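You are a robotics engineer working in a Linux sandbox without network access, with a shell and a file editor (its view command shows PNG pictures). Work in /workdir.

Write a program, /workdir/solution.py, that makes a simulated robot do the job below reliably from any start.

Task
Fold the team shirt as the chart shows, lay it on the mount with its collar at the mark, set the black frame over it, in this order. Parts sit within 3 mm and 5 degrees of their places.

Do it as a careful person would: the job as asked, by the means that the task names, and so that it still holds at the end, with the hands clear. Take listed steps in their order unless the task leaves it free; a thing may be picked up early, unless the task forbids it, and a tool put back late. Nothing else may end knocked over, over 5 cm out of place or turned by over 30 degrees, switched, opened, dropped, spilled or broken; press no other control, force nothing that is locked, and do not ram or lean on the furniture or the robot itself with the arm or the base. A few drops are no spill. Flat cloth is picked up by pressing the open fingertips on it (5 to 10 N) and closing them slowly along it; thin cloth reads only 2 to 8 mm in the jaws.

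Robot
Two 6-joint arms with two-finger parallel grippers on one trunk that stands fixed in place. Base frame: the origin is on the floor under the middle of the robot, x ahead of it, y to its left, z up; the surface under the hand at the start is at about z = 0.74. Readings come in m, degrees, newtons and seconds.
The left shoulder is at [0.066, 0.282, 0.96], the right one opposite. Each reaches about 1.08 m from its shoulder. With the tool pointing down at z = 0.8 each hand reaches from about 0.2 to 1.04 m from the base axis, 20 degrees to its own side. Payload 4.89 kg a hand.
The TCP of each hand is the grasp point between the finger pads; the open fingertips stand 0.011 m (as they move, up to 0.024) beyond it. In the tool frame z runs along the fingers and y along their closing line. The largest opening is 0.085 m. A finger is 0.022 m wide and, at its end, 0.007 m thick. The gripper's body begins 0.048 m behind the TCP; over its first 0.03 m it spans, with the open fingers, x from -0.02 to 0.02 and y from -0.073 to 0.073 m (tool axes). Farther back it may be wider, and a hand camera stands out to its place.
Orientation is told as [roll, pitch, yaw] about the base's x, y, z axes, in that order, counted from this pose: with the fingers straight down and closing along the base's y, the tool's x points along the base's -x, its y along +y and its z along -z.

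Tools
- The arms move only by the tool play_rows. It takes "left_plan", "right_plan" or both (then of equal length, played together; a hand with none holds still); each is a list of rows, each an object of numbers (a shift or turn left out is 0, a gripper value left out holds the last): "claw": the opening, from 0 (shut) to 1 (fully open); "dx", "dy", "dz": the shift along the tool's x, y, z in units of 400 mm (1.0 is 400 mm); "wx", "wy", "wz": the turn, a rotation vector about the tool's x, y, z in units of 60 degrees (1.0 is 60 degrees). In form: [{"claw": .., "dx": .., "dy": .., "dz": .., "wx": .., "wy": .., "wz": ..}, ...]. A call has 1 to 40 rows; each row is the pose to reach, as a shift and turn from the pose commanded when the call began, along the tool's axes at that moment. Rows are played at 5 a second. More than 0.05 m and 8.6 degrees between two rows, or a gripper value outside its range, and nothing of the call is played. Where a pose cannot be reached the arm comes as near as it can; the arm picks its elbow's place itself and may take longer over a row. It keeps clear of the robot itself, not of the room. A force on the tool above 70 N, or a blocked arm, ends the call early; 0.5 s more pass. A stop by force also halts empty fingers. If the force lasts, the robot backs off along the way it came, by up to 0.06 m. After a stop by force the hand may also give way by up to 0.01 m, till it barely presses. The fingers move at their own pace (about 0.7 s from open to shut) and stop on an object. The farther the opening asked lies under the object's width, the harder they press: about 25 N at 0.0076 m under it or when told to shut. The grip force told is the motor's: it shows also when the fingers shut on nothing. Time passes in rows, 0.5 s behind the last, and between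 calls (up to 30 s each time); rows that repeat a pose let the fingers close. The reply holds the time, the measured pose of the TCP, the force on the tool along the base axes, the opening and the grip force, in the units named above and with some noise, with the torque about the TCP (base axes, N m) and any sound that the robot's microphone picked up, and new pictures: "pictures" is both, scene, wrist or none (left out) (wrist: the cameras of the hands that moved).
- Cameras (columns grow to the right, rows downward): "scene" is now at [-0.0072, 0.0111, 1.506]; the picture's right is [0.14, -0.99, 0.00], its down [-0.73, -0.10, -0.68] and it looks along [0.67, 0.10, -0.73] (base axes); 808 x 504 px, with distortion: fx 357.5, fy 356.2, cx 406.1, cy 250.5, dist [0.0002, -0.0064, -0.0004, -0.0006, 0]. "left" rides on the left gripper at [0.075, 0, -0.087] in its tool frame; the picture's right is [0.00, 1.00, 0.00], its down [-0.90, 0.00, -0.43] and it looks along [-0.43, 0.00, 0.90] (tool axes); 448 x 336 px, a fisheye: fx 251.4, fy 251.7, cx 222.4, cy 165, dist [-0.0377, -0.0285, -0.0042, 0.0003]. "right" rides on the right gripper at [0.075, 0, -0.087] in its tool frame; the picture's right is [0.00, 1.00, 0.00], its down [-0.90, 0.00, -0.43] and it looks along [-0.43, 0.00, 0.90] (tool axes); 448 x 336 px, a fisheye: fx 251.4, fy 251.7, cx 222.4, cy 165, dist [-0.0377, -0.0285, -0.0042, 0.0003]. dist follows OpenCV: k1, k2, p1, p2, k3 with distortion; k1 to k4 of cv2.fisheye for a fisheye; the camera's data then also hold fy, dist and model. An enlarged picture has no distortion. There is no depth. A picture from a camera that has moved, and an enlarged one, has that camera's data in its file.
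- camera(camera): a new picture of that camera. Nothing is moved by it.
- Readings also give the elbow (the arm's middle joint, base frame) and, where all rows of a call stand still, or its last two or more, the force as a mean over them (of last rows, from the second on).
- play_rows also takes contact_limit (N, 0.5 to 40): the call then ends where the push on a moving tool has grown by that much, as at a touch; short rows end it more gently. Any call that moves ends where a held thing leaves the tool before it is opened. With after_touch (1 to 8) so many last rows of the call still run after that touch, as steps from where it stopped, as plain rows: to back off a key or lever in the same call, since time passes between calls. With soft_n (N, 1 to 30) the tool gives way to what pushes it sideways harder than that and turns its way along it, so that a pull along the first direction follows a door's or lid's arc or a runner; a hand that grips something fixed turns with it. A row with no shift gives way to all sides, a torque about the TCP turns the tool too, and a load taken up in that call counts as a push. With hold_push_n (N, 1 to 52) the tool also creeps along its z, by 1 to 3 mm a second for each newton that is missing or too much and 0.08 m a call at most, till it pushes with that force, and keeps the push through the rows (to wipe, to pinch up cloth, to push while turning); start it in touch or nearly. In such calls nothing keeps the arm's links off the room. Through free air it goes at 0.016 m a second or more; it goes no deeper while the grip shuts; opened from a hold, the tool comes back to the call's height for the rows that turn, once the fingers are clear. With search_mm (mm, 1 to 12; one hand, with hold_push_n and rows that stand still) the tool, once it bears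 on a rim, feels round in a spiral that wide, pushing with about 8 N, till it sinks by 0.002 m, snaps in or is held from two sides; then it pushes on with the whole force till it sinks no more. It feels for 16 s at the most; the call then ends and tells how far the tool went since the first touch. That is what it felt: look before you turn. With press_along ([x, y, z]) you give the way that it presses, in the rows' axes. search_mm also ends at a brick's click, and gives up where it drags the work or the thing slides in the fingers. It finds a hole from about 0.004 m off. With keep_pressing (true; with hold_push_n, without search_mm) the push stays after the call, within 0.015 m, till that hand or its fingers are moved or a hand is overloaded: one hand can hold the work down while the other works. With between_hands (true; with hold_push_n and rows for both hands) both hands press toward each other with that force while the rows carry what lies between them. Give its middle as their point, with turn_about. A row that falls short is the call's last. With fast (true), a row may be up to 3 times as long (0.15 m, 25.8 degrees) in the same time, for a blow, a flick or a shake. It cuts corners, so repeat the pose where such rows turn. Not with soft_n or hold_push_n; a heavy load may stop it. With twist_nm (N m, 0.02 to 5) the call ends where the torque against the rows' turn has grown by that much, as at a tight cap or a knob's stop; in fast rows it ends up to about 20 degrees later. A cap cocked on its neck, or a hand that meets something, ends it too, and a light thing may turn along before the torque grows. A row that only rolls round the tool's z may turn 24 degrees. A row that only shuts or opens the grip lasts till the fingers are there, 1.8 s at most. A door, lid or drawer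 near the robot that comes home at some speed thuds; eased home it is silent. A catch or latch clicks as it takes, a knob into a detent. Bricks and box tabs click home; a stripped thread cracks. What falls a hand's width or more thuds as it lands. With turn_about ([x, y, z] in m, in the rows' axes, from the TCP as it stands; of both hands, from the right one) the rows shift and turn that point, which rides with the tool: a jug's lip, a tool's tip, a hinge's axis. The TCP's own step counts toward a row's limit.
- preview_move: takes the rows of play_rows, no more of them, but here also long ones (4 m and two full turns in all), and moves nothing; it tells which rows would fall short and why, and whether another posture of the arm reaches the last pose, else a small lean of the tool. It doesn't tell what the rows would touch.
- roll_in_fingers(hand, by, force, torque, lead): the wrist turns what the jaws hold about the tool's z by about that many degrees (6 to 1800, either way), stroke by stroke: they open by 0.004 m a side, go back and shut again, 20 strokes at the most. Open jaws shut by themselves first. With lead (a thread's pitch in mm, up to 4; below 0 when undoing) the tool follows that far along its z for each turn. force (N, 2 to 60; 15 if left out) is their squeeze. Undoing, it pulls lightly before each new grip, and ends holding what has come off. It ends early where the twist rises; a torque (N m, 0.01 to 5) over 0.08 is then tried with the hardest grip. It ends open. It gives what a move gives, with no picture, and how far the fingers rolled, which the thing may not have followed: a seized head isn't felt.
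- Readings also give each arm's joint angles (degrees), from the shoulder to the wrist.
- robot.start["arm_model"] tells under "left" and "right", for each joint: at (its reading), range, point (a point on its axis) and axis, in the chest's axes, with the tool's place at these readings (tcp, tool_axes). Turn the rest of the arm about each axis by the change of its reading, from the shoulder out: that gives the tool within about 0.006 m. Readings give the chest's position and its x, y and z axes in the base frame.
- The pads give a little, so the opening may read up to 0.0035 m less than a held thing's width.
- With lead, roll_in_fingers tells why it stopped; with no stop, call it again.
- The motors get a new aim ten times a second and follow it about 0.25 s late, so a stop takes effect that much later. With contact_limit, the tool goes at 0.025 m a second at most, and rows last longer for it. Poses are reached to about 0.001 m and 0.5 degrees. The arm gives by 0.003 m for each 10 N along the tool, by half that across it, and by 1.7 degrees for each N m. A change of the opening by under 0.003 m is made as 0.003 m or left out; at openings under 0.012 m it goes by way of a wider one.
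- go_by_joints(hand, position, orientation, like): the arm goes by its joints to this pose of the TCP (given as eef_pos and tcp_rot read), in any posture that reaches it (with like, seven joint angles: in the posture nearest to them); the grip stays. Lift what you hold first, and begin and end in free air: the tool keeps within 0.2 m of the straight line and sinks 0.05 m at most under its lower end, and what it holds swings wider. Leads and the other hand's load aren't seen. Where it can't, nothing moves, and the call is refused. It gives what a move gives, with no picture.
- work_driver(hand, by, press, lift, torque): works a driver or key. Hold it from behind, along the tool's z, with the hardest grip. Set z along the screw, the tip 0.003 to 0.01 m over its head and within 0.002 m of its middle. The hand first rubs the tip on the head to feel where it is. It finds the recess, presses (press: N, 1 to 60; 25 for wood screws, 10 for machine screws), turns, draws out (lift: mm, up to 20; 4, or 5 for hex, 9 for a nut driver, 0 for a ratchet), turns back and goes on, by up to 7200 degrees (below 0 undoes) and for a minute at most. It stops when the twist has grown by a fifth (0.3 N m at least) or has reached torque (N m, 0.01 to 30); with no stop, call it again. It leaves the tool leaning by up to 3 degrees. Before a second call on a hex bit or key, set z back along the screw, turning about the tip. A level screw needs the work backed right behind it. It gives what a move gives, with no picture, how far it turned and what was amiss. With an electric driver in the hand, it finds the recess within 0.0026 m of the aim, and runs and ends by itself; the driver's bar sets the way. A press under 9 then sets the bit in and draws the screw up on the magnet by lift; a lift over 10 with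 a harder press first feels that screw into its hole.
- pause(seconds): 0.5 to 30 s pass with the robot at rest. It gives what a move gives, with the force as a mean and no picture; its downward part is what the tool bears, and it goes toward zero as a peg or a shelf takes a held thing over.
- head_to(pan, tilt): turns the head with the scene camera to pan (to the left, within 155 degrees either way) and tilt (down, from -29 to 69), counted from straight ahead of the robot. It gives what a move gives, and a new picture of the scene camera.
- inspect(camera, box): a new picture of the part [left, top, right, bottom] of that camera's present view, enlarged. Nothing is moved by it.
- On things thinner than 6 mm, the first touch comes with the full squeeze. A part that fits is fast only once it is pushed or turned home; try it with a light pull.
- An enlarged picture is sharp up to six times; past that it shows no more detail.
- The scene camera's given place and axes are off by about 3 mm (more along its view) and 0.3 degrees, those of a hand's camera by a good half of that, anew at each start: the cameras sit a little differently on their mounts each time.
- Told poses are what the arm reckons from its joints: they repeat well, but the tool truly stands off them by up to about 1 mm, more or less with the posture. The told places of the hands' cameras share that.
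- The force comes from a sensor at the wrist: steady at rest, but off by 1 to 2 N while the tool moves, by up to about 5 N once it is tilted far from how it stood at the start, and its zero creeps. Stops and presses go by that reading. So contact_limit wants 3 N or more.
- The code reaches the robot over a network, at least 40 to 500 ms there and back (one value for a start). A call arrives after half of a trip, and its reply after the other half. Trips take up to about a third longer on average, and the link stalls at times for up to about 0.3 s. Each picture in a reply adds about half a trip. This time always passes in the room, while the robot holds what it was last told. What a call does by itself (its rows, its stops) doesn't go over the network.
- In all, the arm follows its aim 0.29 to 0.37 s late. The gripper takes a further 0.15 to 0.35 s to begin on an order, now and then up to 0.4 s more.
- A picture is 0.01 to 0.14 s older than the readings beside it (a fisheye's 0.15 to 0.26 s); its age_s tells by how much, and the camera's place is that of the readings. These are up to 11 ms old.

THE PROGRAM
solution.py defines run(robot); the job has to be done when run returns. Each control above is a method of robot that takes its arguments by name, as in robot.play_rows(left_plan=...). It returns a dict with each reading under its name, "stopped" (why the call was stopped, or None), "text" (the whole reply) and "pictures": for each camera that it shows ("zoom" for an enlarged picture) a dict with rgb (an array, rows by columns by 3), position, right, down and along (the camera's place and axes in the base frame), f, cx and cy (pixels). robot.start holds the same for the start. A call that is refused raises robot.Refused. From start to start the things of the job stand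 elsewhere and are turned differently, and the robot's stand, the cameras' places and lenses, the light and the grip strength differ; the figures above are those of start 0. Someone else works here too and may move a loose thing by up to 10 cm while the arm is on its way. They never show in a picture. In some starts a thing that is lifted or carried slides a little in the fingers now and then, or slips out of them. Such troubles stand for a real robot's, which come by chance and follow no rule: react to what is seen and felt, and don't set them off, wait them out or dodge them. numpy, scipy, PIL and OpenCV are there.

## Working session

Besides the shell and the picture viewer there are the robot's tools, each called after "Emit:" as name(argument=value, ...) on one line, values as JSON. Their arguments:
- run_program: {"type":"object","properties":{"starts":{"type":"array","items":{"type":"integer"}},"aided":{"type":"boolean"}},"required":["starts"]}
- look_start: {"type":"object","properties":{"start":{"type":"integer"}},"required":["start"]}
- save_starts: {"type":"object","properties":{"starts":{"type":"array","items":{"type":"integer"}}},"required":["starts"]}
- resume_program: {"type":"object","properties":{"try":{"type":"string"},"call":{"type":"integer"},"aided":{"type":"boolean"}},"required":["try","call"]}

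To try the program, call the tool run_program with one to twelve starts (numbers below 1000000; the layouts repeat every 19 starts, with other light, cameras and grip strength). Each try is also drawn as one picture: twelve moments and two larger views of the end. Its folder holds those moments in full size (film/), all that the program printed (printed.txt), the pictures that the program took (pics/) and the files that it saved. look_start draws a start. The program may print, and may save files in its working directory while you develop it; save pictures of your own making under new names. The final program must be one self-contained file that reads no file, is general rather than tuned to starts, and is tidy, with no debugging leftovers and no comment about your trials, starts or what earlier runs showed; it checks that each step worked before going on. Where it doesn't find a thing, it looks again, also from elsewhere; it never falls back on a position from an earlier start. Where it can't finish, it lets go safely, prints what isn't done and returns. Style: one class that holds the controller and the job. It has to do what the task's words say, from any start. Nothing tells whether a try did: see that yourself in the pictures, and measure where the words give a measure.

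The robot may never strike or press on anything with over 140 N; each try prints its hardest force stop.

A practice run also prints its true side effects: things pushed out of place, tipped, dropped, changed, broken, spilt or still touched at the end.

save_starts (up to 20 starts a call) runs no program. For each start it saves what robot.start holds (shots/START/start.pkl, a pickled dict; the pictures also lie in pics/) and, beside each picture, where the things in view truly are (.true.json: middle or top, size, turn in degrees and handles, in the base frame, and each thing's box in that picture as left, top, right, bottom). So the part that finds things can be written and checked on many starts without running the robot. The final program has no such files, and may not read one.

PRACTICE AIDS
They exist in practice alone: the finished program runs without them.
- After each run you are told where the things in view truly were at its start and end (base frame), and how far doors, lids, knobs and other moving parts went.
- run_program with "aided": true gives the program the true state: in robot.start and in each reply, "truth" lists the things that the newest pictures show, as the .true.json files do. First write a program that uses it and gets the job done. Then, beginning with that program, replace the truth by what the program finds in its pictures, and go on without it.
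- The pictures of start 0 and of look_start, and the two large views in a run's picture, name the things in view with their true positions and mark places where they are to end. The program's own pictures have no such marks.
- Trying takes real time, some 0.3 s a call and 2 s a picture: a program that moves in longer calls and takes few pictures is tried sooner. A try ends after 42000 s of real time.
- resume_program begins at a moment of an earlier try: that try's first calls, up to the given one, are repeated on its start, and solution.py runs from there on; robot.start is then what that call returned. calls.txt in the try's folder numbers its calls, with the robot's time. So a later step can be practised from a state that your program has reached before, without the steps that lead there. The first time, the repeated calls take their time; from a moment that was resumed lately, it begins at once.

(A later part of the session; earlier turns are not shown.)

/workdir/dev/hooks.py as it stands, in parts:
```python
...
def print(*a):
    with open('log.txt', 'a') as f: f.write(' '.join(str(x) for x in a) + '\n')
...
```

```bash
cd /workdir && sed -n 800,1110p core.py
```

```text
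        wish = -to_base(self.bench, (0.4, 0))[1]
        if left < wish - 0.15:
            goal = to_base(self.bench, (0.18, to_local(self.bench, frame)[1] + wish - 0.13 - left))
            frame = self.locate(FRAME, frame)
            self.drag_frame("left", frame, [goal - frame[:2]])
            return False
        self.bench[:2] = to_base(self.bench, (0, np.clip(wish, right, max(left, right))))
        return True

    def find_shirt(self, turns):
        """Finds the spread shirt, its collar turned about so from the bench's heading. Gives its outline."""
        outline = self.look_at_cloth()
        self.shirt, share = fit_shirt(outline, self.bench[2] + np.array(turns), self.shirt)
        if share < 0.2:
            raise RuntimeError("the shirt lies crumpled")
        return outline

    def turn_face_down(self):
        """Lifts the shirt by its hem and draws it back over the bench's edge, collar last."""
        self.find_shirt((0, 180))
        if not shows_print(self.scene, self.shirt, NECK, self.table):
            return True
        edges = {hand: Edge(to_base(self.shirt, (0, side * (HALF_BODY - 0.013))), self.shirt[2] + 180, -side * 0.013)
                 for hand, side in SIDE.items()}
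        shifts = self.pinch(edges, {hand: np.r_[0, 0, 0, 0, 0, self.shirt[2] - side * 90] for hand, side in SIDE.items()})
        if not shifts:
            raise RuntimeError("the hands got no hold on the hem")
        half = np.linalg.norm((self.pose("left") - self.pose("right"))[:2]) / 2 + 0.002
        end = 0.425 - np.clip(self.bench[0] - 0.49, 0, 0.06)
        course = [(-0.10, 0.42), (-0.08, 0.16), (0.08, 0.06), (0.25, 0.045), (end - 0.015, 0.025), (end, 0.009)]
        paths = {}
        for hand, side in SIDE.items():
            paths[hand] = [shifted(self.pose(hand), 0.04 * UP)]
            for u, height in course:
                point = self.point(self.bench, u, side * half, height) + np.mean(list(shifts.values()), 0)
                leans = sorted(product(side * np.arange(8 if u > 0.3 else 0, 49, 4), range(-16, 17, 8)), key=np.linalg.norm)
                poses = [pose_at(point, (*lean, self.bench[2] - side * 90)) for lean in leans]
                paths[hand].append(next((pose for pose in poses if can_follow(hand, [pose])), within_reach(hand, poses[-1])))
        self.shirt = None
        self.carry(paths)
        self.let_go(HANDS, 0.02 * way(self.bench[2]))
        return False

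    def spread_sleeves(self):
        """Strokes the sleeves outward, and once more from farther in where one stays folded."""
        for groups, start, low in (([HANDS], 0.11, 0.009), ([[hand] for hand in HANDS], 0.045, 0.006)):
            outline = self.find_shirt([180])
            across = to_local(self.shirt, outline)[:, 1]
            stroke = [(0.335, start, 0.04), (0.335, start, low), (0.32, 0.19, 0.01), (0.305, 0.245, 0.026), (0.305, 0.245, 0.11)]
            for hands in groups:
                if all((-SIDE[hand] * across).max() > 0.225 for hand in hands):
                    continue
                paths = {hand: leaning(hand, [self.point(self.shirt, u, -SIDE[hand] * v, height - tip_rise(0.04))
                                              for u, v, height in stroke], self.shirt[2] + SIDE[hand] * 90) for hand in hands}
                if not all(paths.values()):
                    raise RuntimeError("a sleeve lies out of reach")
                self.travel({hand: path[0] for hand, path in paths.items()}, 0.04)
                self.move({hand: path[1:] for hand, path in paths.items()}, step=0.025)
                self.park(dict.fromkeys(hands, 0))
        return True

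    def fold_side(self, side, outline, crease):
        """Folds in what lies beyond a crease. One hand first lifts the sleeve out of the other arm's way to the hem."""
        out, along = (to_local(crease, outline) * (1, -side)).T
        edges = {}
        for part, half, bias, aim in (("sleeve", along < 0, -0.2, (crease[2] + side * 13, 0)),
                                      ("hem", along > 0.1, 1.0, (crease[2], -side * 0.013))):
            if np.any(half & (out > 0.03)):
                edges[part] = Edge(edge_spot(outline, outline[half][np.argmax((out + bias * along)[half])], *aim), *aim)
        if not edges:
            return True
        for far, near, lean in ((*HANDS[::side], 0), (*HANDS[::-side], 20)):
            shapes = {"sleeve": ((0.002, 0.06, 0.015 if side > 0 else 0.024), self.bench[2] + 180, 13, 0, -22 * SIDE[near]),
                      "hem": ((0.002, 0.05, 0.014 if side > 0 else 0.017), self.bench[2] + 180, 8, lean)}
            hands = {"sleeve": near, "hem": far}
            courses = {hands[part]: self.fold_course(hands[part], edge, crease, *shapes[part]) for part, edge in edges.items()}
            if all(courses.values()):
                break
        else:
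            raise RuntimeError("the cloth lies out of reach")
        paths = {}
        if "sleeve" in edges:
            paths = self.take({near: edges["sleeve"]}, courses)
            self.carry({hand: path[:5] for hand, path in paths.items()})
            del paths[near][:5]
        if "hem" in edges:
            paths.update(self.take({far: edges["hem"]}, courses) or self.take({far: edges["hem"]}, courses))
        self.carry(paths)
        self.let_go(paths, -0.02 * way(crease[2]))
        return False

    def fold_left_side(self):
        outline = self.find_shirt([180])
        return self.fold_side(1, outline, np.r_[to_base(self.shirt, (0.22, -FIRST_CREASE)), self.shirt[2] - 90])

    def fold_right_side(self):
        """The second crease is laid at the chart's width from the first."""
        outline = self.look_at_cloth()
        if fit_box(outline, self.bench[2])[1][1] < FOLDED[1] + 0.03:
            return True
        shirt, _ = fit_shirt(outline, [self.shirt[2]], self.shirt)
        u, v = to_local(shirt, outline).T
        first = np.median(v[(np.abs(u - 0.22) < 0.03) & (v < 0)])
        return self.fold_side(-1, outline, np.r_[to_base(shirt, (0.22, first + SECOND_CREASE)), shirt[2] + 90])

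    def plan_hem_fold(self, outline, strip, slants):
        """The hem's corners and the courses that take them to the collar; None if out of reach."""
        local = to_local(strip, outline)
        for slant in slants:
            edges = {}
            for hand, side in SIDE.items():
                aim = (strip[2] + side * slant, side * HEM_MARGIN if slant < 30 else 0)
                edges[hand] = Edge(edge_spot(outline, outline[np.argmax(local[:, 0] + side * local[:, 1])], *aim), *aim)
            crease = np.r_[np.mean([edge.spot for edge in edges.values()], 0) - HEM_CREASE * way(strip[2])[:2], strip[2]]
            courses = {hand: self.fold_course(hand, edges[hand], crease, (0.004, 0.11, 0.022), strip[2] + side * 90)
                       for hand, side in SIDE.items()}
            if all(courses.values()):
                return edges, courses
        return None

    def fold_hem(self):
        """Folds the hem up to the collar. A strip that lies too far aside is first drawn toward the middle."""
        outline = self.survey(0.008)
        strip, size = fit_box(outline, self.bench[2])
        if size[0] < FOLDED[0] + 0.05:
            return True
        if size[0] < 0.36:
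            raise RuntimeError("the hem lies folded half way")
        aside = to_local(self.bench, strip)[1]
        across = np.clip(aside - to_base(strip, (0.22, 0))[1], -0.15, 0.15) - aside
        plan = self.plan_hem_fold(outline, strip, (0, 15) if abs(across) > 0.04 else (0, 15, 30, 45))
        if plan is None:
            far, near = HANDS if across < 0 else HANDS[::-1]
            self.slide({far: (0.15, 0, 0), near: (-0.125, 0, 0)}, strip, np.r_[to_base(strip, (0, across)), strip[2]], 0.01)
        else:
            self.carry(self.take(*plan, height=0.006))
            self.let_go(HANDS, -0.048 * way(strip[2]) - 0.009 * UP)
        return False

    def lay_course(self, hand, mount):
        """The poses with which a hand lays the shirt on the field; None if out of reach."""
        side, course = SIDE[hand], []
        for u, height in LAY:
            point = self.point(mount, u, side * END_GRIP, BOARD.top + height)
            poses = (pose_at(point, hinged(mount[2] - side * 90, side * lean / 2, -lean), 0 * UP) for lean in range(0, 21, 4))
            course.append(next((pose for pose in poses if can_follow(hand, [pose])), None))
        return None if any(pose is None for pose in course) else course

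    def place_in_reach(self):
        """The nearest place to the mount's left where both hands would reach over it with ease."""
        slack = max(to_local(self.bench, self.mount)[0] - FRAME.length / 2 - 0.03, 0)
        places = [np.r_[to_base(self.mount, (-min(0.17 * across, slack), across)), self.mount[2]]
                  for across in np.arange(0, 0.6, 0.01)]
        for place in places:
            if place[1] > -0.25 and self.lay_course("left", place) and self.frame_courses([np.r_[place, CARRY_LIFT]]):
                return place
        raise RuntimeError("the mount stands out of reach")

    def draw_over_edge(self):
        """Draws the folded shirt, clear of the mount's way, till its open end stands out over the bench's edge."""
        if self.mount is None:
            self.mount = self.locate(BOARD)
        packet, size = fit_box(self.survey(0.012), self.bench[2])
        near = np.r_[to_base(self.bench, (0, to_local(self.bench, packet)[1])), self.bench[2]]
        self.edge = np.mean([refine_bench_edge(picture, near, self.table) for picture in self.above], 0)
        if self.fold_inset is None:
            length = size[0] + DROOP * max(size[0] / 2 - to_local(self.edge, packet)[0] - 0.01, 0)
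            self.fold_inset = length - np.clip(length - HEM_CREASE, *OVERHANG)
        packet[:2] = to_base(packet, (size[0] / 2 - FOLDED[0] / 2, 0))
        across = to_local(self.edge, self.place_in_reach())[1] + (FRAME.width + FOLDED[1]) / 2 + 0.045
        goal = np.r_[to_base(self.edge, (self.fold_inset - FOLDED[0] / 2, max(across, 0))), self.edge[2]]
        if np.all(np.abs(to_local(goal, packet)) < (0.004, 0.012)) and abs(packet[2] - goal[2]) < 2.5:
            self.edge[:2] = to_base(self.edge, (0, to_local(self.edge, to_base(packet, (-0.08, 0)))[1]))
            return True
        self.slide({hand: (-0.015, side * 0.066, -side * 90) for hand, side in SIDE.items()}, packet, goal, 0.018)
        return False

    def bring_mount_in_reach(self):
        self.mount = self.locate(BOARD, self.mount)
        goal = self.place_in_reach()
        if np.linalg.norm((goal - self.mount)[:2]) < 0.005:
            return True
        self.mount_home = self.mount if self.mount_home is None else self.mount_home
        self.push_mount(np.r_[to_base(goal, (0, 0.015)), goal[2]])
        return False

    def scoop_pose(self, hand, behind, height, opening):
        """The pose that has the lower fingertip at a spot of the bench's edge, before a shoulder."""
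        angles = hinged(self.edge[2] - SIDE[hand] * 90, SIDE[hand] * SCOOP_TILT, 0)
        _, closing, along = axes_of(np.r_[0 * UP, angles]).T
        tip = self.point(self.edge, behind, SIDE[hand] * END_GRIP, height)
        return np.r_[tip + SIDE[hand] * closing * opening / 2 - along * (TIP - tip_rise(opening)), angles]

    def scoop(self):
        """Takes the open end from below. While the hem isn't caught too, the shoulders are drawn deeper into the jaws."""
        self.park({hand: -90 * side for hand, side in SIDE.items()})
        self.travel({hand: self.scoop_pose(hand, *SCOOP[0]) for hand in HANDS}, JAW)
        for stages in (SCOOP[1:], DEEPER, DEEPER):
            for stage in stages:
                self.move({hand: [self.scoop_pose(hand, *stage)] for hand in HANDS}, stage[2], step=0.02)
            self.grip(HANDS, [0.0])
            if min(map(self.width, HANDS)) > BOTH_HALVES or not self.holds(HANDS):
                break
        if max(map(self.width, HANDS)) < BOTH_HALVES or not self.holds(HANDS):
            raise RuntimeError("the hands missed the shirt's open end")

    def turn_onto_mount(self):
        """Lifts the folded shirt by its open end and lays it on the field, fold first, which turns it over."""
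        if red_share(self.above[0], self.mount, (-0.09, 0.09), self.table + BOARD.top) > 0.4:
            return True
        self.scoop()
        paths = {}
        for hand, side in SIDE.items():
            rise = [pose_at(self.point(self.edge, u, side * END_GRIP, height), hinged(self.edge[2] - side * 90, side * tilt, 0))
                    for u, height, tilt in ((0.01, 0.05, SCOOP_TILT), (0.07, 0.15, 25), (0.14, 0.26, 0))]
            paths[hand] = rise + self.lay_course(hand, self.mount)
        self.carry({hand: path[:-1] for hand, path in paths.items()}, step=0.035)
        self.grip(HANDS, [0.05])
        self.move({hand: [path[-1], within_reach(hand, shifted(path[-1], 0.04 * UP))] for hand, path in paths.items()}, step=0.02)
        self.mount = self.locate(BOARD, self.mount)
        return False

    def square_on_field(self, most_shift=0.0025, most_turn=2):
        """Measures the folded shirt against the chart, and draws it to the middle of the field."""
        self.mount = self.locate(BOARD, self.mount)
        z = self.table + BOARD.top + 0.012
        packet, self.size = fit_box(merged_outline(self.above, self.mount, z), self.mount[2])
        if np.abs(self.size - FOLDED).max() > 2 * LEEWAY or not shows_print(self.above[0], packet, self.size[0] / 2, z):
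            raise RuntimeError("the shirt does not lie as the chart shows")
        if np.linalg.norm((packet - self.mount)[:2]) < most_shift and abs(packet[2] - self.mount[2]) < most_turn:
            return True
        spots = {hand: (-0.02, side * 0.066, -side * 90) for hand, side in SIDE.items()}
        self.slide(spots, packet, self.mount, BOARD.top + 0.015)
        return False

    def set_frame(self):
        """Draws the frame up beside the mount, and from there lifts it over the shirt with both hands."""
        frame = self.locate(FRAME)
        apart = np.linalg.norm((frame - self.mount)[:2])
        if apart < 0.01 and self.frame_is_down(frame):
            return True
        across = max(0.02 - to_base(self.bench, (0.19, 0))[1], to_local(self.bench, self.mount)[1] + 0.37)
        beside = np.r_[to_base(self.bench, (0.19, across)), self.mount[2]]
        if apart < 0.28:
            self.carry_frame(self.plan_carry(frame, beside, 0.0))
        elif np.linalg.norm((beside - frame)[:2]) > 0.06:
            self.drag_frame("left", frame, [(beside - frame)[:2]])
        elif self.square_on_field(0.004, 4):
            self.carry_frame(self.plan_carry(frame, self.mount, BOARD.foot) or self.plan_carry(frame, beside, 0.0))
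        return False

    def put_mount_back(self):
        """Draws the framed mount back to where it was found, and eases the frame off the board's edge."""
        if self.mount_home is None:
            return True
        frame = self.locate(FRAME)
        shift = (self.mount_home - frame)[:2]
        distance = np.linalg.norm(shift)
        if distance < 0.008:
            return self.frame_is_down(frame)
        self.drag_frame("right", frame, [shift * (1 + 0.003 / distance)] * 3 + [shift], BOARD.foot)
        return False

    def attempt(self, step, tries):
        """Repeats a step till it finds its work done. Gives what stands in the way, or None."""
        trouble = "it still doesn't look right"
        for _ in range(tries):
            try:
                if step():
                    return None
            except self.troubles as error:
                trouble = error
                print(f"Setback: {error}.")
                with suppress(*self.troubles):
                    self.set_down()
        return trouble

    def work(self):
        steps = [("find room to work", self.find_room, 3),
                 ("spread the shirt face down", self.turn_face_down, 5),
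                 ("spread its sleeves", self.spread_sleeves, 2),
                 ("fold the left side in", self.fold_left_side, 5),
                 ("fold the right side in", self.fold_right_side, 5),
                 ("fold the hem up", self.fold_hem, 6),
                 ("draw the shirt over the bench's edge", self.draw_over_edge, 5),
                 ("bring the mount within reach", self.bring_mount_in_reach, 5),
                 ("turn the shirt over onto the mount", self.turn_onto_mount, 6),
                 ("square it on the field", self.square_on_field, 4),
                 ("set the frame over it", self.set_frame, 10),
                 ("leave the mount in its place", self.put_mount_back, 4)]
        for done, (_, step, tries) in enumerate(steps):
            trouble = self.attempt(step, tries)
            if trouble is not None:
                print(f"Stopped because {trouble}. Not done: {'; '.join(name for name, _, _ in steps[done:])}.")
                break
        if self.size is not None:
            verdict = "within" if np.abs(self.size - FOLDED).max() <= LEEWAY else "not within"
            length, width = 1000 * self.size
            print(f"The folded shirt measures {length:.0f} by {width:.0f} mm, {verdict} the chart's leeway.")
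        with suppress(*self.troubles):
            self.park(dict.fromkeys(HANDS, 0))


def run(robot):
    ShirtFramer(robot).work()
```

```bash
cd /workdir && cat dev/hooks.py; cat dev/x13.py; cat dev/sv.py; ls runs/024_start1000 | head -80
```

```text
import os, time, traceback, pickle
START = int(os.getcwd().split('start')[-1].split('_')[0]); VAR = START // 19
def print(*a):
    with open('log.txt', 'a') as f: f.write(' '.join(str(x) for x in a) + '\n')
np.set_printoptions(precision=4, suppress=True, linewidth=200)
T0 = time.time()
_call = ShirtFramer.call
def call(self, control, **kw):
    import sys
    names = []; f = sys._getframe(1)
    while f and len(names) < 4:
        if f.f_code.co_name not in ('call', 'move', '<dictcomp>'): names.append(f.f_code.co_name)
        f = f.f_back
    r = _call(self, control, **kw); self.calls = getattr(self, 'calls', 0) + 1
    line = f"#{self.calls} {control} {'<'.join(names[:4])} t={r.get('t')} wall={time.time()-T0:.0f}"
    if r.get('stopped'): line += ' STOP ' + str(r['stopped'])[:150]
    odd = [k + ':' + str(r[k])[:80] for k in r if k not in self.robot.start and k not in ('truth',) and 'mean force' not in k and 'allow a turn' not in k and control != 'inspect']
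    if odd: line += ' ODD ' + str(odd)[:300]
    if control in ('play_rows', 'pause', 'go_by_joints'):
        for h in HANDS:
            if h + '_plan' in kw or control != 'play_rows':
                line += f" | {h[0]} {r[h+'_eef_pos']} r{r[h+'_tcp_rot']} F{r[h+'_contact_force']} w{r[h+'_gripper_width']} g{r[h+'_grasp_force']}"
    print(line.replace(', ', ','))
    if control == 'inspect':
        for t in r.get('truth', []):
            if 'team' in t['name']: print('   TRUTH', str({k: v for k, v in t.items() if k not in ('box', 'name', 'corners')}).replace(' ', ''))
    if r.get('pictures') and control != 'inspect':
        for t in r.get('truth', []):
            if 'team' not in t['name']:
                key = str([t['name'][-5:], t['centre'], t['yaw'], t['tilt']]).replace(' ', '')
                if SEEN.get(t['name']) != key: SEEN[t['name']] = key; print('   THING', key)
    return r
SEEN = {}
ShirtFramer.call = call
_run = globals().get('run')
def run(robot):
    try: dev(robot)
    except Exception: print(traceback.format_exc().strip())
_refine = refine_box
def refine_box(p, b, pl, z):
    r = _refine(p, b, pl, z); print('   BOX', b.name, p.get('model'), r[0], round(float(min(r[1])), 2)); return r

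_fit_box = fit_box
def fit_box(o, h):
    r = _fit_box(o, h); print('   FIT', r[0], r[1]); return r
_rs = red_share
def red_share(*a):
    r = _rs(*a); print('   RED', round(r, 2)); return r
_sq = ShirtFramer.square_on_field
def square_on_field(j, *a):
    global fit_box
    old = fit_box
    def fb(o, h):
        p, size = old(o, h); line = f"PACKET {to_local(j.mount, p)} {p[2] - j.mount[2]:.1f} {size}"
        for t in j.now.get('truth', []):
            if 'team' in t['name']: line += f" LAID {to_local(j.mount, t['centre'])} {to_local(j.mount, t['neck'])} {t['top_z']} hem {to_local(j.mount, t['own_corners'][:2])[:, 0]}"
        print(line); return p, size
    fit_box = fb
    try: return _sq(j, *a)
    finally: fit_box = old
ShirtFramer.square_on_field = square_on_field
_fs = fit_shirt
def fit_shirt(*a):
    r = _fs(*a); print('   SHIRT', r[0], round(r[1], 2)); return r
def dev(robot):
    global HEM_CREASE, OVERHANG
    HEM_CREASE, OVERHANG = [(0.186, (0.046, 0.055)), (0.183, (0.048, 0.057))][VAR % 2]
    print('NOTE', HEM_CREASE)
    ShirtFramer(robot).work()
# sv.py RUN cols kind[:k],... [starts] -> rectified wrist views (kinds strip, packet, laid) to /tmp/m.png
import sys,glob,re; sys.path[:0]=['/workdir','/workdir/dev']
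from core import *
import vis
def nums(l): return np.array([float(x) for x in re.findall(r'-?\d+\.\d*(?:e[-+]?\d+)?',l)])
def surveys(d):
    out={}; pics=[]; mount=[]
    for l in open(d+'/log.txt'):
        m=re.match(r'#(\d+) play_rows (?:grip<)+overhead<?(\w+)',l)
        if m: pics=pics[-1:]+[int(m[1])]; by=m[2]
        if 'BOX mount fish' in l: mount.append(nums(l)[:3])
        if 'FIT' in l and len(pics)==2:
            f=nums(l); kind='strip' if f[3]>.3 else 'packet'
            if mount and np.linalg.norm(np.mean(mount[-2:],0)[:2]-f[:2])<.1:
                kind='laid' if by!='survey' else 'x'; f[:3]=np.mean(mount[-2:],0)
            elif by!='survey': kind='x'
            out.setdefault(kind,[]).append((pics,f)); pics=[]
    return out
def files(d,n):
    import json
    pat=r'#(\d+) (head_to|inspect|camera|play_rows (?:grip<)+overhead|play_rows (?:grip<)+pinch)'
    calls=[int(m[1]) for l in open(d+'/log.txt') for m in [re.match(pat,l)] if m and 'overhead' in m[2]]
    fs=sorted(glob.glob(d+'/pics/*_left.png')+glob.glob(d+'/pics/*_right.png'))[2:]
    fs=[f for f in fs if json.load(open(f[:-3]+'json'))['position'][2]>1.05]
    return [fs[calls.index(n)]]
def load(d,n): return vis.load(files(d,n)[0])
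if __name__=='__main__':
    ims=[]; cols=int(sys.argv[2])
    for d in sorted(glob.glob(f'/workdir/dev/keep/{int(sys.argv[1]):03d}_*')):
        st=d.split('start')[1]
        if sys.argv[4:] and st not in sys.argv[4:]: continue
        S=surveys(d)
        for kind in sys.argv[3].split(','):
            kind,k=(kind+':-1').split(':')[:2]
            v=np.zeros((320,300,3),np.uint8)
            if kind in S and int(k)<len(S[kind]):
                pics,f=S[kind][int(k)]; sc=1.6 if kind=='strip' else 1
                v=top_view(load(d,pics[0]),f[:3],(-.16*sc,.16*sc),(-.15*sc,.15*sc),.768 if kind=='laid' else .75,.001*sc)[0][:320,:300][::-1,::-1,::-1].copy()
                a,b=int(90/sc),int((225 if sc>1 else 110)/sc); cv2.rectangle(v,(150-a,160-b),(150+a,160+b),(255,128,0),1)
            cv2.putText(v,st+' '+kind,(3,13),0,.5,(0,0,0),1); ims.append(v)
    while len(ims)%cols: ims.append(ims[0]*0)
    cv2.imwrite('/tmp/m.png',np.vstack([np.hstack(ims[i:i+cols]) for i in range(0,len(ims),cols)]))
calls.txt
film
film.png
log.txt
pics
printed.txt
solution.py
```

```bash
cd /workdir && for s in 1000 1022 999 1019; do echo == $s; grep -E "scoop|turn_onto|draw_over|FIT|TRUTH" runs/024_start$s/log.txt | grep -vE "park|overhead|views|zoom|head_to" | sed -e 's/ODD.*\] |/|/' -e 's/wall=[0-9]*//' -e 's/<attempt<work//' -e 's/ r\[[^]]*\]//g' | awk '/draw_over/{f=1} f' | head -34 | cut -c1-230 | grep -E "grip<scoop|TRUTH|FIT|slide"; done; python3 dev/sv.py 024 6 strip,packet:0,packet:1,packet:2,laid:0,laid 1000 1022 999 1019
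```

```text
== 1000
#112 play_rows travel<slide<draw_over_edge<attempt t=264.5  | l [0.6219,0.0339,0.7914] F[0.4,-0.4,0.5] w0.0807 g0.0 | r [0.6359,-0.0974,0.7905] F[-1.0,-0.1,-0.3] w0.0799 g0.0
#113 play_rows slide<draw_over_edge t=266.8  STOP stopped in row 4 (left hand): the force on the tool changed by as much as was asked; the commanded pose now lies on the row's line,as far along as th | l [0.6209,0.0339,0.7643] F[0
#114 play_rows slide<draw_over_edge t=269.1  STOP stopped in row 4 (right hand): the force on the tool changed by as much as was asked; the commanded pose now lies on the row's line,as far along as t | r [0.6375,-0.0974,0.7638] F[
#115 play_rows slide<draw_over_edge t=270.9  | l [0.6201,0.0803,0.7632] F[0.1,-2.4,2.5] w0.081 g0.9 | r [0.628,-0.0525,0.7625] F[-0.3,-1.6,3.8] w0.0803 g1.2
#116 play_rows slide<draw_over_edge t=272.3  | l [0.6205,0.0801,0.8225] F[0.2,-0.6,0.0] w0.0807 g0.0 | r [0.6273,-0.0519,0.8216] F[-0.4,-0.2,-0.8] w0.0799 g0.1
   TRUTH {'centre':[0.645,0.013,0.751],'top_z':0.777,'own_corners':[[0.56,0.025,0.746],[0.56,-0.008,0.749],[0.608,0.073,0.754],[0.627,-0.025,0.752]],'lies_open':0.25,'neck':[0.537,0.007,0.715]}
   FIT [0.6388 0.0133 3.9704] [0.217  0.1843]
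#145 play_rows grip<scoop<turn_onto_mount<attempt t=349.0  | l [0.5455,0.0756,0.7656] F[-4.6,-1.6,0.5] w0.01 g19.7 | r [0.5562,-0.061,0.7658] F[3.2,-2.5,1.7] w0.0078 g17.7
   FIT [ 0.7984 -0.2185 -5.1692] [0.2131 0.1815]
   FIT [ 0.7792 -0.2267  2.9508] [0.2151 0.1786]
   FIT [ 0.779  -0.2267  3.0231] [0.215  0.1783]
== 1022
#113 play_rows travel<slide<draw_over_edge<attempt t=276.6  | l [0.637,0.1564,0.7912] F[-0.2,0.2,1.0] w0.08 g0.1 | r [0.6478,0.0254,0.7911] F[1.1,0.8,0.5] w0.0804 g0.0
#114 play_rows slide<draw_over_edge t=278.9  STOP stopped in row 4 (left hand): the force on the tool changed by as much as was asked; the commanded pose now lies on the row's line,as far along as th | l [0.6382,0.1565,0.7629] F[-
#115 play_rows slide<draw_over_edge t=281.2  STOP stopped in row 4 (right hand): the force on the tool changed by as much as was asked; the commanded pose now lies on the row's line,as far along as t | r [0.6485,0.0253,0.763] F[0.
#116 play_rows slide<draw_over_edge t=282.9  | l [0.6136,0.153,0.7628] F[0.9,-0.1,3.2] w0.08 g0.6 | r [0.6283,0.0224,0.7624] F[2.5,0.9,3.2] w0.0808 g0.6
#117 play_rows slide<draw_over_edge t=284.2  | l [0.6138,0.1528,0.8212] F[-0.1,-0.4,0.0] w0.08 g0.2 | r [0.628,0.0225,0.8202] F[0.5,0.9,-0.2] w0.0804 g0.1
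   TRUTH {'centre':[0.641,0.088,0.751],'top_z':0.781,'own_corners':[[0.56,0.092,0.75],[0.577,0.052,0.753],[0.603,0.138,0.755],[0.61,0.051,0.753]],'lies_open':0.26,'neck':[0.533,0.078,0.711]}
   FIT [0.6348 0.0893 6.8892] [0.2217 0.1853]
#146 play_rows grip<scoop<turn_onto_mount<attempt t=367.3  | l [0.5373,0.1468,0.764] F[-5.9,1.5,0.2] w0.0084 g40.9 | r [0.5562,0.0101,0.7653] F[3.5,1.6,4.1] w0.0044 g41.1
#151 play_rows grip<scoop<turn_onto_mount<attempt t=375.1  | l [0.537,0.1467,0.7646] F[-8.6,1.2,0.0] w0.0092 g41.2 | r [0.5556,0.0107,0.7661] F[3.8,1.4,3.9] w0.0067 g29.5
   FIT [ 0.8428 -0.1944  2.6252] [0.2249 0.1785]
   FIT [ 0.8065 -0.2011  6.7885] [0.2246 0.1788]
   FIT [ 0.8063 -0.2014  6.8198] [0.224  0.1788]
== 999
#165 play_rows travel<slide<draw_over_edge<attempt t=357.0  | l [0.6059,0.0817,0.7935] F[0.2,-0.2,0.8] w0.0804 g0.0 | r [0.6054,-0.0483,0.7909] F[0.0,-0.2,0.3] w0.0804 g0.1
#166 play_rows slide<draw_over_edge t=359.1  STOP stopped in row 4 (left hand): the force on the tool changed by as much as was asked; the commanded pose now lies on the row's line,as far along as th | l [0.6062,0.0837,0.7663] F[-
#167 play_rows slide<draw_over_edge t=361.4  STOP stopped in row 4 (right hand): the force on the tool changed by as much as was asked; the commanded pose now lies on the row's line,as far along as t | r [0.605,-0.0484,0.7612] F[-
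#168 play_rows slide<draw_over_edge t=362.9  | l [0.6379,0.092,0.766] F[-1.5,-0.4,2.7] w0.0804 g0.3 | r [0.6241,-0.0397,0.7606] F[-1.5,-0.4,4.6] w0.0808 g1.9
#169 play_rows slide<draw_over_edge t=363.9  | l [0.6382,0.0922,0.8249] F[0.3,-0.1,0.0] w0.0804 g0.0 | r [0.6241,-0.04,0.8188] F[-0.3,0.1,-1.1] w0.0804 g0.0
   TRUTH {'centre':[0.652,0.03,0.752],'top_z':0.778,'own_corners':[[0.565,0.046,0.745],[0.557,0.019,0.742],[0.628,0.1,0.763],[0.632,0.068,0.745]],'lies_open':0.24,'neck':[0.559,0.034,0.702]}
   FIT [ 0.6467  0.0238 -5.913 ] [0.2068 0.1813]
#178 play_rows travel<slide<draw_over_edge<attempt t=387.9  | l [0.6338,0.0914,0.7924] F[0.1,0.1,0.6] w0.0804 g0.0 | r [0.6194,-0.0393,0.7902] F[-0.5,-0.9,-0.2] w0.0804 g0.1
#179 play_rows slide<draw_over_edge t=390.0  STOP stopped in row 4 (left hand): the force on the tool changed by as much as was asked; the commanded pose now lies on the row's line,as far along as th | l [0.6323,0.0913,0.7661] F[-
#180 play_rows slide<draw_over_edge t=392.2  STOP stopped in row 4 (right hand): the force on the tool changed by as much as was asked; the commanded pose now lies on the row's line,as far along as t | r [0.6183,-0.0396,0.7621] F[
#181 play_rows slide<draw_over_edge t=393.2  | l [0.638,0.0918,0.7668] F[-1.4,-0.1,2.5] w0.0804 g0.8 | r [0.6253,-0.0401,0.7615] F[-1.5,0.3,2.6] w0.0804 g1.0
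#182 play_rows slide<draw_over_edge t=394.3  | l [0.6378,0.0922,0.8256] F[-0.1,0.1,-0.4] w0.0804 g0.1 | r [0.6253,-0.04,0.8201] F[0.1,-0.6,-1.4] w0.0804 g0.1
   TRUTH {'centre':[0.656,0.031,0.752],'top_z':0.777,'own_corners':[[0.569,0.046,0.745],[0.561,0.019,0.746],[0.632,0.1,0.763],[0.636,0.068,0.745]],'lies_open':0.24,'neck':[0.559,0.035,0.707]}
   FIT [ 0.6494  0.0244 -5.5046] [0.2102 0.1815]
#219 play_rows grip<scoop<turn_onto_mount<attempt t=494.0  | l [0.5725,0.1005,0.7651] F[-8.1,1.4,6.6] w0.0095 g38.0 | r [0.5618,-0.0363,0.7651] F[0.5,-1.2,2.1] w0.0071 g30.8
   FIT [  0.7686  -0.2086 -12.0509] [0.2196 0.1789]
   FIT [ 0.751  -0.2128 -5.2971] [0.2196 0.1773]
   FIT [ 0.7511 -0.2126 -5.25  ] [0.2194 0.1773]
== 1019
#112 play_rows travel<slide<draw_over_edge<attempt t=293.5  | l [0.6429,0.0491,0.7925] F[-0.3,0.1,0.5] w0.0806 g0.2 | r [0.65,-0.0824,0.7911] F[-0.6,0.1,0.2] w0.0802 g0.2
#113 play_rows slide<draw_over_edge t=296.1  STOP stopped in row 4 (left hand): the force on the tool changed by as much as was asked; the commanded pose now lies on the row's line,as far along as th | l [0.6434,0.0492,0.7629] F[-
#114 play_rows slide<draw_over_edge t=298.6  STOP stopped in row 4 (right hand): the force on the tool changed by as much as was asked; the commanded pose now lies on the row's line,as far along as t | r [0.6512,-0.0822,0.7633] F[
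#115 play_rows slide<draw_over_edge t=300.6  | l [0.6219,0.0801,0.7624] F[0.8,-1.4,3.5] w0.0809 g1.5 | r [0.6289,-0.0519,0.7626] F[-0.2,-0.5,3.5] w0.0806 g1.6
#116 play_rows slide<draw_over_edge t=301.9  | l [0.6221,0.0809,0.8206] F[0.4,-0.6,-0.5] w0.0806 g0.2 | r [0.6277,-0.0507,0.8205] F[-0.9,0.3,-0.6] w0.0802 g0.1
   TRUTH {'centre':[0.645,0.013,0.751],'top_z':0.777,'own_corners':[[0.56,0.032,0.75],[0.562,-0.016,0.757],[0.611,0.067,0.755],[0.617,-0.014,0.75]],'lies_open':0.25,'neck':[0.537,0.01,0.712]}
   FIT [0.6385 0.0131 3.4648] [0.221  0.1858]
#153 play_rows grip<scoop<turn_onto_mount<attempt t=412.6  | l [0.5448,0.0761,0.7645] F[-5.3,1.7,1.4] w0.0095 g30.1 | r [0.5558,-0.0605,0.7661] F[-0.9,1.1,3.3] w0.0068 g23.5
   FIT [ 0.7936 -0.1991 -2.9768] [0.227  0.1808]
   FIT [ 0.7818 -0.205   2.9386] [0.2261 0.1822]
   FIT [ 0.7819 -0.205   2.9914] [0.2257 0.1818]
```

View /tmp/m.png

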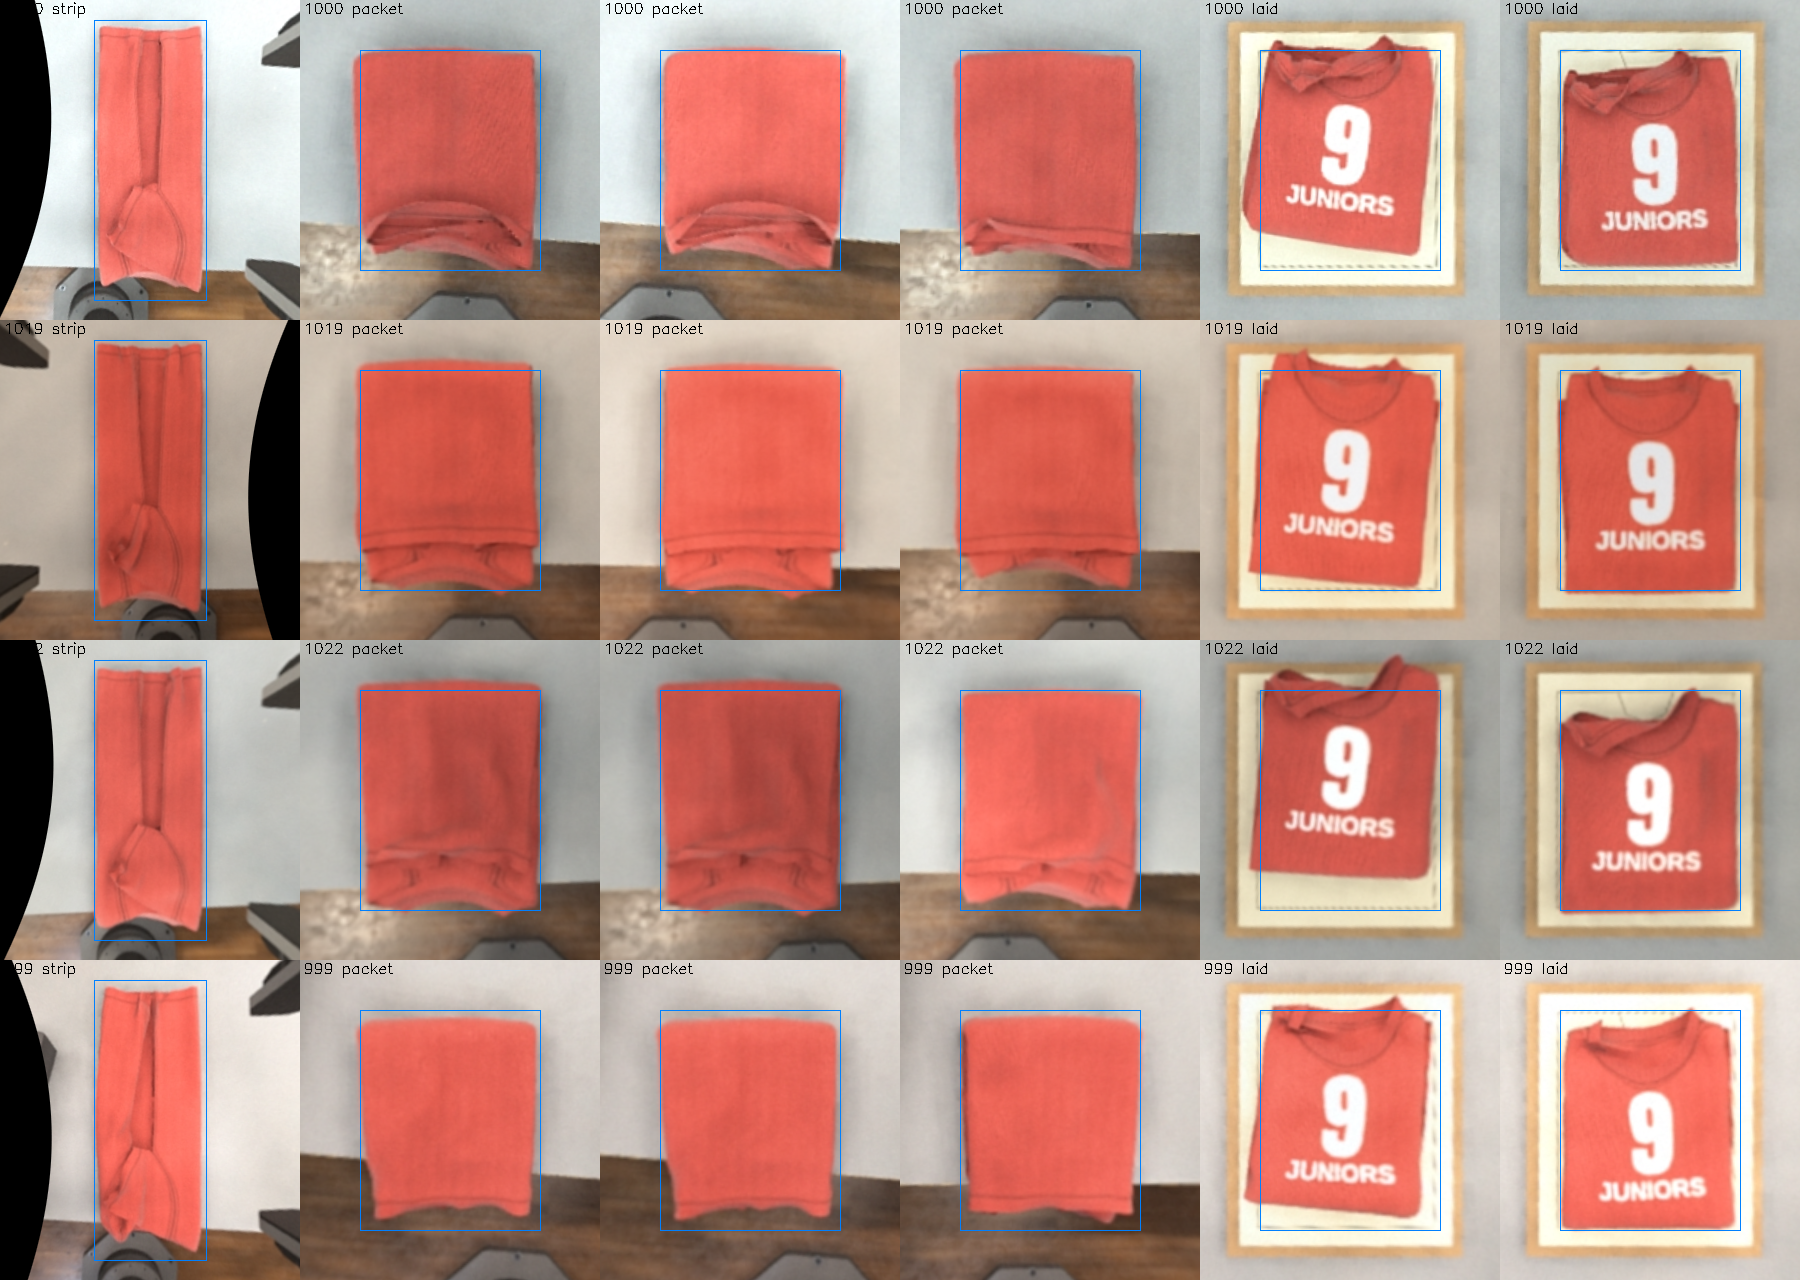

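```bash
cd /workdir && cat > dev/t_droop.py <<'E'
import sys,glob,re,ast,numpy as np
for run in sys.argv[1:]:
  for d in sorted(glob.glob(f'/workdir/dev/keep/{int(run):03d}_*')):
    st=int(d.split('start')[1]); last=None; pre=None; ws=[]; fin=None; edge=None
    for l in open(d+'/log.txt'):
        if 'TRUTH' in l: last=ast.literal_eval(l.split('TRUTH')[1].strip())
        if 'grip<scoop' in l:
            if pre is None:
                pre=last
                P=[np.array(eval(x)) for x in re.findall(r'\| [lr] (\[[^]]*\])',l)]
            ws.append([int(float(x)*1e4) for x in re.findall(r' w([\d.]+)',l)])
        if 'PACKET' in l: fin=l
    if pre is None or fin is None: continue
    mid=(P[0]+P[1])/2; t=(P[0]-P[1])[:2]; t/=np.linalg.norm(t); n=np.array([t[1],-t[0]])
    f=[float(x) for x in re.findall(r'-?\d+\.\d*',fin)]
    print(run,st,'L%d'%(st%19),'neck u%.0f z%.0f'%(1000*(np.array(pre['neck'][:2])-mid[:2])@n,1000*(pre['neck'][2]-.74)),'hem',[int(1000*(np.array(c[:2])-mid[:2])@n) for c in pre['own_corners'][:2]],ws,'final L%.0f neck %.0f top %.0f'%(1000*f[3],1000*f[7],1000*(f[9]-.756)))
E
python3 dev/t_droop.py 20 21 22 24
```

```text
21 819 L2 neck u-5 z-6 hem [4, 4] [[65, 76]] final L209 neck 89 top 36
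21 828 L11 neck u-6 z-12 hem [19, 24] [[44, 41], [70, 63]] final L207 neck 95 top 33
21 830 L13 neck u-13 z-15 hem [16, 18] [[67, 64]] final L198 neck 90 top 39
21 845 L9 neck u-8 z-17 hem [2, 10] [[84, 65]] final L206 neck 92 top 36
21 847 L11 neck u-12 z-31 hem [29, 14] [[76, 76]] final L228 neck 103 top 31
21 848 L12 neck u-16 z-25 hem [20, 15] [[84, 67]] final L216 neck 98 top 35
21 862 L7 neck u-9 z-10 hem [12, 15] [[68, 40], [73, 73]] final L216 neck 96 top 29
21 870 L15 neck u-11 z-16 hem [25, 25] [[79, 41], [101, 47], [89, 84]] final L211 neck 92 top 39
21 873 L18 neck u-14 z-18 hem [31, 19] [[47, 40], [60, 72]] final L216 neck 101 top 34
21 875 L1 neck u-17 z-22 hem [17, 4] [[46, 77], [73, 77]] final L210 neck 99 top 34
21 884 L10 neck u-13 z-21 hem [4, 11] [[80, 69]] final L220 neck 97 top 33
21 891 L17 neck u-12 z-13 hem [5, 1] [[68, 73]] final L217 neck 88 top 33
22 895 L2 neck u-15 z-14 hem [-1, 11] [[73, 73]] final L218 neck 92 top 29
22 904 L11 neck u-14 z-14 hem [2, -1] [[71, 88]] final L229 neck 94 top 32
22 906 L13 neck u-16 z-20 hem [2, 1] [[80, 76]] final L228 neck 100 top 30
22 921 L9 neck u-16 z-16 hem [16, 2] [[47, 76], [64, 76]] final L210 neck 92 top 30
22 924 L12 neck u-13 z-19 hem [2, 10] [[86, 74]] final L229 neck 98 top 32
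22 925 L13 neck u-17 z-19 hem [10, 2] [[68, 72]] final L226 neck 98 top 30
22 936 L5 neck u-6 z-8 hem [0, -1] [[47, 69], [64, 64]] final L219 neck 74 top 41
22 937 L6 neck u-15 z-13 hem [6, 6] [[69, 69]] final L215 neck 97 top 32
22 946 L15 neck u-13 z-14 hem [10, 1] [[69, 71]] final L214 neck 94 top 32
22 954 L4 neck u-11 z-11 hem [7, -1] [[71, 77]] final L215 neck 96 top 30
22 961 L11 neck u-10 z-21 hem [6, 2] [[77, 92]] final L222 neck 96 top 30
22 966 L16 neck u-15 z-14 hem [10, 3] [[87, 69]] final L215 neck 97 top 32
24 1000 L12 neck u-14 z-25 hem [10, 7] [[100, 78]] final L215 neck 82 top 47
24 1002 L14 neck u-17 z-25 hem [1, 20] [[88, 60]] final L226 neck 102 top 32
24 1004 L16 neck u-20 z-21 hem [0, 1] [[87, 76]] final L226 neck 98 top 33
24 1006 L18 neck u-16 z-21 hem [4, 4] [[81, 70]] final L215 neck 89 top 34
24 1012 L5 neck u-16 z-25 hem [7, 2] [[95, 72]] final L223 neck 99 top 31
24 1016 L9 neck u-18 z-26 hem [8, 14] [[84, 44], [87, 61]] final L224 neck 102 top 30
24 1019 L12 neck u-13 z-28 hem [11, 9] [[95, 68]] final L226 neck 105 top 31
24 1020 L13 neck u-19 z-26 hem [1, 19] [[81, 67]] final L225 neck 100 top 31
24 1022 L15 neck u-14 z-29 hem [14, 26] [[84, 44], [92, 67]] final L224 neck 69 top 38
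24 1024 L17 neck u-18 z-25 hem [18, -1] [[67, 70]] final L227 neck 107 top 33
24 995 L7 neck u-14 z-21 hem [-3, 1] [[79, 73]] final L222 neck 93 top 31
24 999 L11 neck u-8 z-33 hem [0, -5] [[95, 71]] final L219 neck 92 top 42
```

```bash
cd /workdir && for s in 024_start1022 024_start1000 024_start999; do echo == $s; grep -E "slide<square|PACKET|BOX mount fish" runs/$s/log.txt | cut -c1-110 | tail -8; done; grep -E "slide<square|PACKET|BOX mount fish" dev/keep/022_start936/log.txt | cut -c1-110 | tail -8; ls runs | tail -40 | tr '\n' ' '; sed -n 168,172p runs/024_start1022/calls.txt | cut -c1-150; cat mk; cat dev/fin.py
```

```text
== 024_start1022
#168 play_rows slide<square_on_field<square_on_field<attempt t=427.8 wall=3797 | l [0.7794,-0.1419,0.78] r[0.4
#169 play_rows slide<square_on_field<square_on_field<attempt t=429.1 wall=3847 | l [0.7791,-0.1417,0.8387] r[0
   BOX mount fisheye [ 0.8085 -0.2029  6.9681] 1.0
   BOX mount fisheye [ 0.8063 -0.1997  6.9575] 1.0
PACKET [-0.0008  0.0002] -0.2 [0.2246 0.1788] LAID [-0.0115 -0.0003] [ 0.0691 -0.0001] 0.794 hem [0.0711 0.057
   BOX mount fisheye [ 0.8064 -0.1997  6.9965] 1.0
   BOX mount fisheye [ 0.8083 -0.2031  6.9313] 1.0
PACKET [-0.001   0.0001] -0.1 [0.224  0.1788] LAID [-0.0115 -0.0002] [0.0692 0.    ] 0.794 hem [0.0711 0.0577]
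== 024_start1000
#162 play_rows slide<square_on_field<square_on_field<attempt t=400.3 wall=2952 | l [0.7546,-0.1638,0.7795] r[0
#163 play_rows slide<square_on_field<square_on_field<attempt t=401.5 wall=3007 | l [0.7542,-0.1638,0.8383] r[0
   BOX mount fisheye [ 0.7781 -0.2274  3.3276] 1.0
   BOX mount fisheye [ 0.7786 -0.2277  3.3127] 1.0
PACKET [0.0009 0.0008] -0.4 [0.2151 0.1786] LAID [-0.0084 -0.001 ] [0.0815 0.0129] 0.803 hem [0.0798 0.0789]
   BOX mount fisheye [ 0.7788 -0.2278  3.2861] 1.0
   BOX mount fisheye [ 0.7776 -0.2272  3.3566] 1.0
PACKET [0.0008 0.0008] -0.3 [0.215  0.1783] LAID [-0.0083 -0.001 ] [0.0817 0.0128] 0.803 hem [0.0799 0.079 ]
== 024_start999
#236 play_rows slide<square_on_field<square_on_field<attempt t=542.3 wall=4220 | l [0.7339,-0.1485,0.7823] r[0
#237 play_rows slide<square_on_field<square_on_field<attempt t=543.4 wall=4243 | l [0.7339,-0.1481,0.8414] r[0
   BOX mount fisheye [ 0.7508 -0.2163 -5.3783] 1.0
   BOX mount fisheye [ 0.7504 -0.2135 -5.3974] 1.0
PACKET [0.0002 0.0021] 0.1 [0.2196 0.1773] LAID [-0.0113  0.0069] [0.0918 0.0106] 0.798 hem [0.0857 0.0884]
   BOX mount fisheye [ 0.7505 -0.2136 -5.3306] 1.0
   BOX mount fisheye [ 0.7508 -0.2161 -5.3087] 0.99
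PACKET [0.0003 0.0023] 0.1 [0.2194 0.1773] LAID [-0.0113  0.0068] [0.0918 0.0104] 0.798 hem [0.0856 0.0883]
#174 play_rows slide<square_on_field<square_on_field<attempt t=438.7 wall=3215 | l [0.6836,-0.1723,0.7793] r[0
#175 play_rows slide<square_on_field<square_on_field<attempt t=439.9 wall=3234 | l [0.6836,-0.1723,0.8377] r[-
   BOX mount fisheye [ 0.7042 -0.2416  1.274 ] 1.0
   BOX mount fisheye [ 0.7074 -0.2357  1.2376] 1.0
PACKET [-0.0011  0.0002] 0.4 [0.2192 0.1832] LAID [-0.0147  0.003 ] [0.0745 0.014 ] 0.797 hem [0.0898 0.0949]
   BOX mount fisheye [ 0.7043 -0.2417  1.2829] 1.0
   BOX mount fisheye [ 0.7076 -0.2356  1.2911] 1.0
PACKET [-0.0012  0.0003] 0.3 [0.2194 0.1831] LAID [-0.0149  0.003 ] [0.0744 0.014 ] 0.797 hem [0.0897 0.0947]
021_start873 021_start875 021_start884 021_start891 022_start895 022_start904 022_start906 022_start921 022_start924 022_start925 022_start936 022_start937 022_start946 022_start954 022_start961 022_start966 023_start969 023_start970 023_start971 023_start972 023_start973 023_start974 023_start975 023_start976 023_start977 023_start978 023_start979 023_start980 024_start1000 024_start1002 024_start1004 024_start1006 024_start1012 024_start1016 024_start1019 024_start1020 024_start1022 024_start1024 024_start995 024_start999 168 427.8 s play_rows
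169 429.1 s play_rows
170 434.4 s play_rows
171 436.6 s play_rows
172 437.7 s play_rows
#!/bin/sh
cd /workdir; cat core.py dev/hooks.py dev/$1.py > solution.py; python3 -m py_compile solution.py
# fin.py RUN cols kinds [starts]: plain runs. kinds: strip, packet0, packet, laid0, laid, framed
import sys,glob,json; sys.path[:0]=['/workdir','/workdir/dev']
from core import *
import vis
from multiprocessing import Pool
def pairs(d):
    fs=sorted(glob.glob(d+'/pics/*_left.png')+glob.glob(d+'/pics/*_right.png'))[2:]
    fs=[f for f in fs if json.load(open(f[:-3]+'json'))['position'][2]>1.05]
    out={}
    for a,b in zip(fs[::2],fs[1::2]):
        P=[vis.load(a),vis.load(b)]; mid=np.mean([p['position'] for p in P],0)
        try: o=merged_outline(P,mid,.768)
        except RuntimeError: continue
        f,size=fit_box(o,0)
        if np.linalg.norm(f[:2]-mid[:2])>.09: continue
        if mid[2]>1.16: kind='framed'; f=np.mean([refine_box(p,FRAME,f,.74)[0] for p in P],0)
        elif size[0]>.3: kind='strip'
        else:
            r=[refine_box(p,BOARD,f,.74) for p in P]
            if min(np.mean(x[1]) for x in r)>.55 and not is_red(top_view(P[0],r[0][0],(-.1,.1),(.118,.122),.748)[0]).any() and (lambda v:(v[...,0].mean()-v[...,2].mean())/v[...,0].mean()>.25)(top_view(P[0],r[0][0],(-.1,.1),(-.122,-.117),.748)[0].astype(float)): kind='laid'; f=np.mean([x[0] for x in r],0)
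            else: kind='packet'
        out.setdefault(kind+'0',(P,f,size,a)); out[kind]=(P,f,size,a)
    return out
def tiles(d):
    S=pairs(d); ims=[]
    for kind in sys.argv[3].split(','):
        v=np.zeros((320,300,3),np.uint8); t=''
        if kind in S:
            P,f,size,a=S[kind]; sc=1.6 if 'strip' in kind else 1; t=' #'+a.split('/')[-1][:3]
            v=top_view(P[0],f,(-.16*sc,.16*sc),(-.15*sc,.15*sc),.768 if kind[0] in 'lf' else .75,.001*sc)[0][:320,:300][::-1,::-1,::-1].copy()
            a,b=int(90/sc),int((225 if sc>1 else 110)/sc); cv2.rectangle(v,(150-a,160-b),(150+a,160+b),(255,128,0),1)
        cv2.putText(v,d.split('start')[1]+' '+kind+t,(3,13),0,.5,(0,160,0),2); ims.append(v)
    return ims
if __name__=='__main__':
    ds=[d for d in sorted(glob.glob(f'/workdir/dev/keep/{int(sys.argv[1]):03d}_*'),key=lambda d:int(d.split('start')[1])) if not sys.argv[4:] or d.split('start')[1] in sys.argv[4:]]
    ims=sum(Pool(6).map(tiles,ds),[]); cols=int(sys.argv[2])
    while len(ims)%cols: ims.append(ims[0]*0)
    cv2.imwrite('/tmp/m.png',np.vstack([np.hstack(ims[i:i+cols]) for i in range(0,len(ims),cols)]))
```

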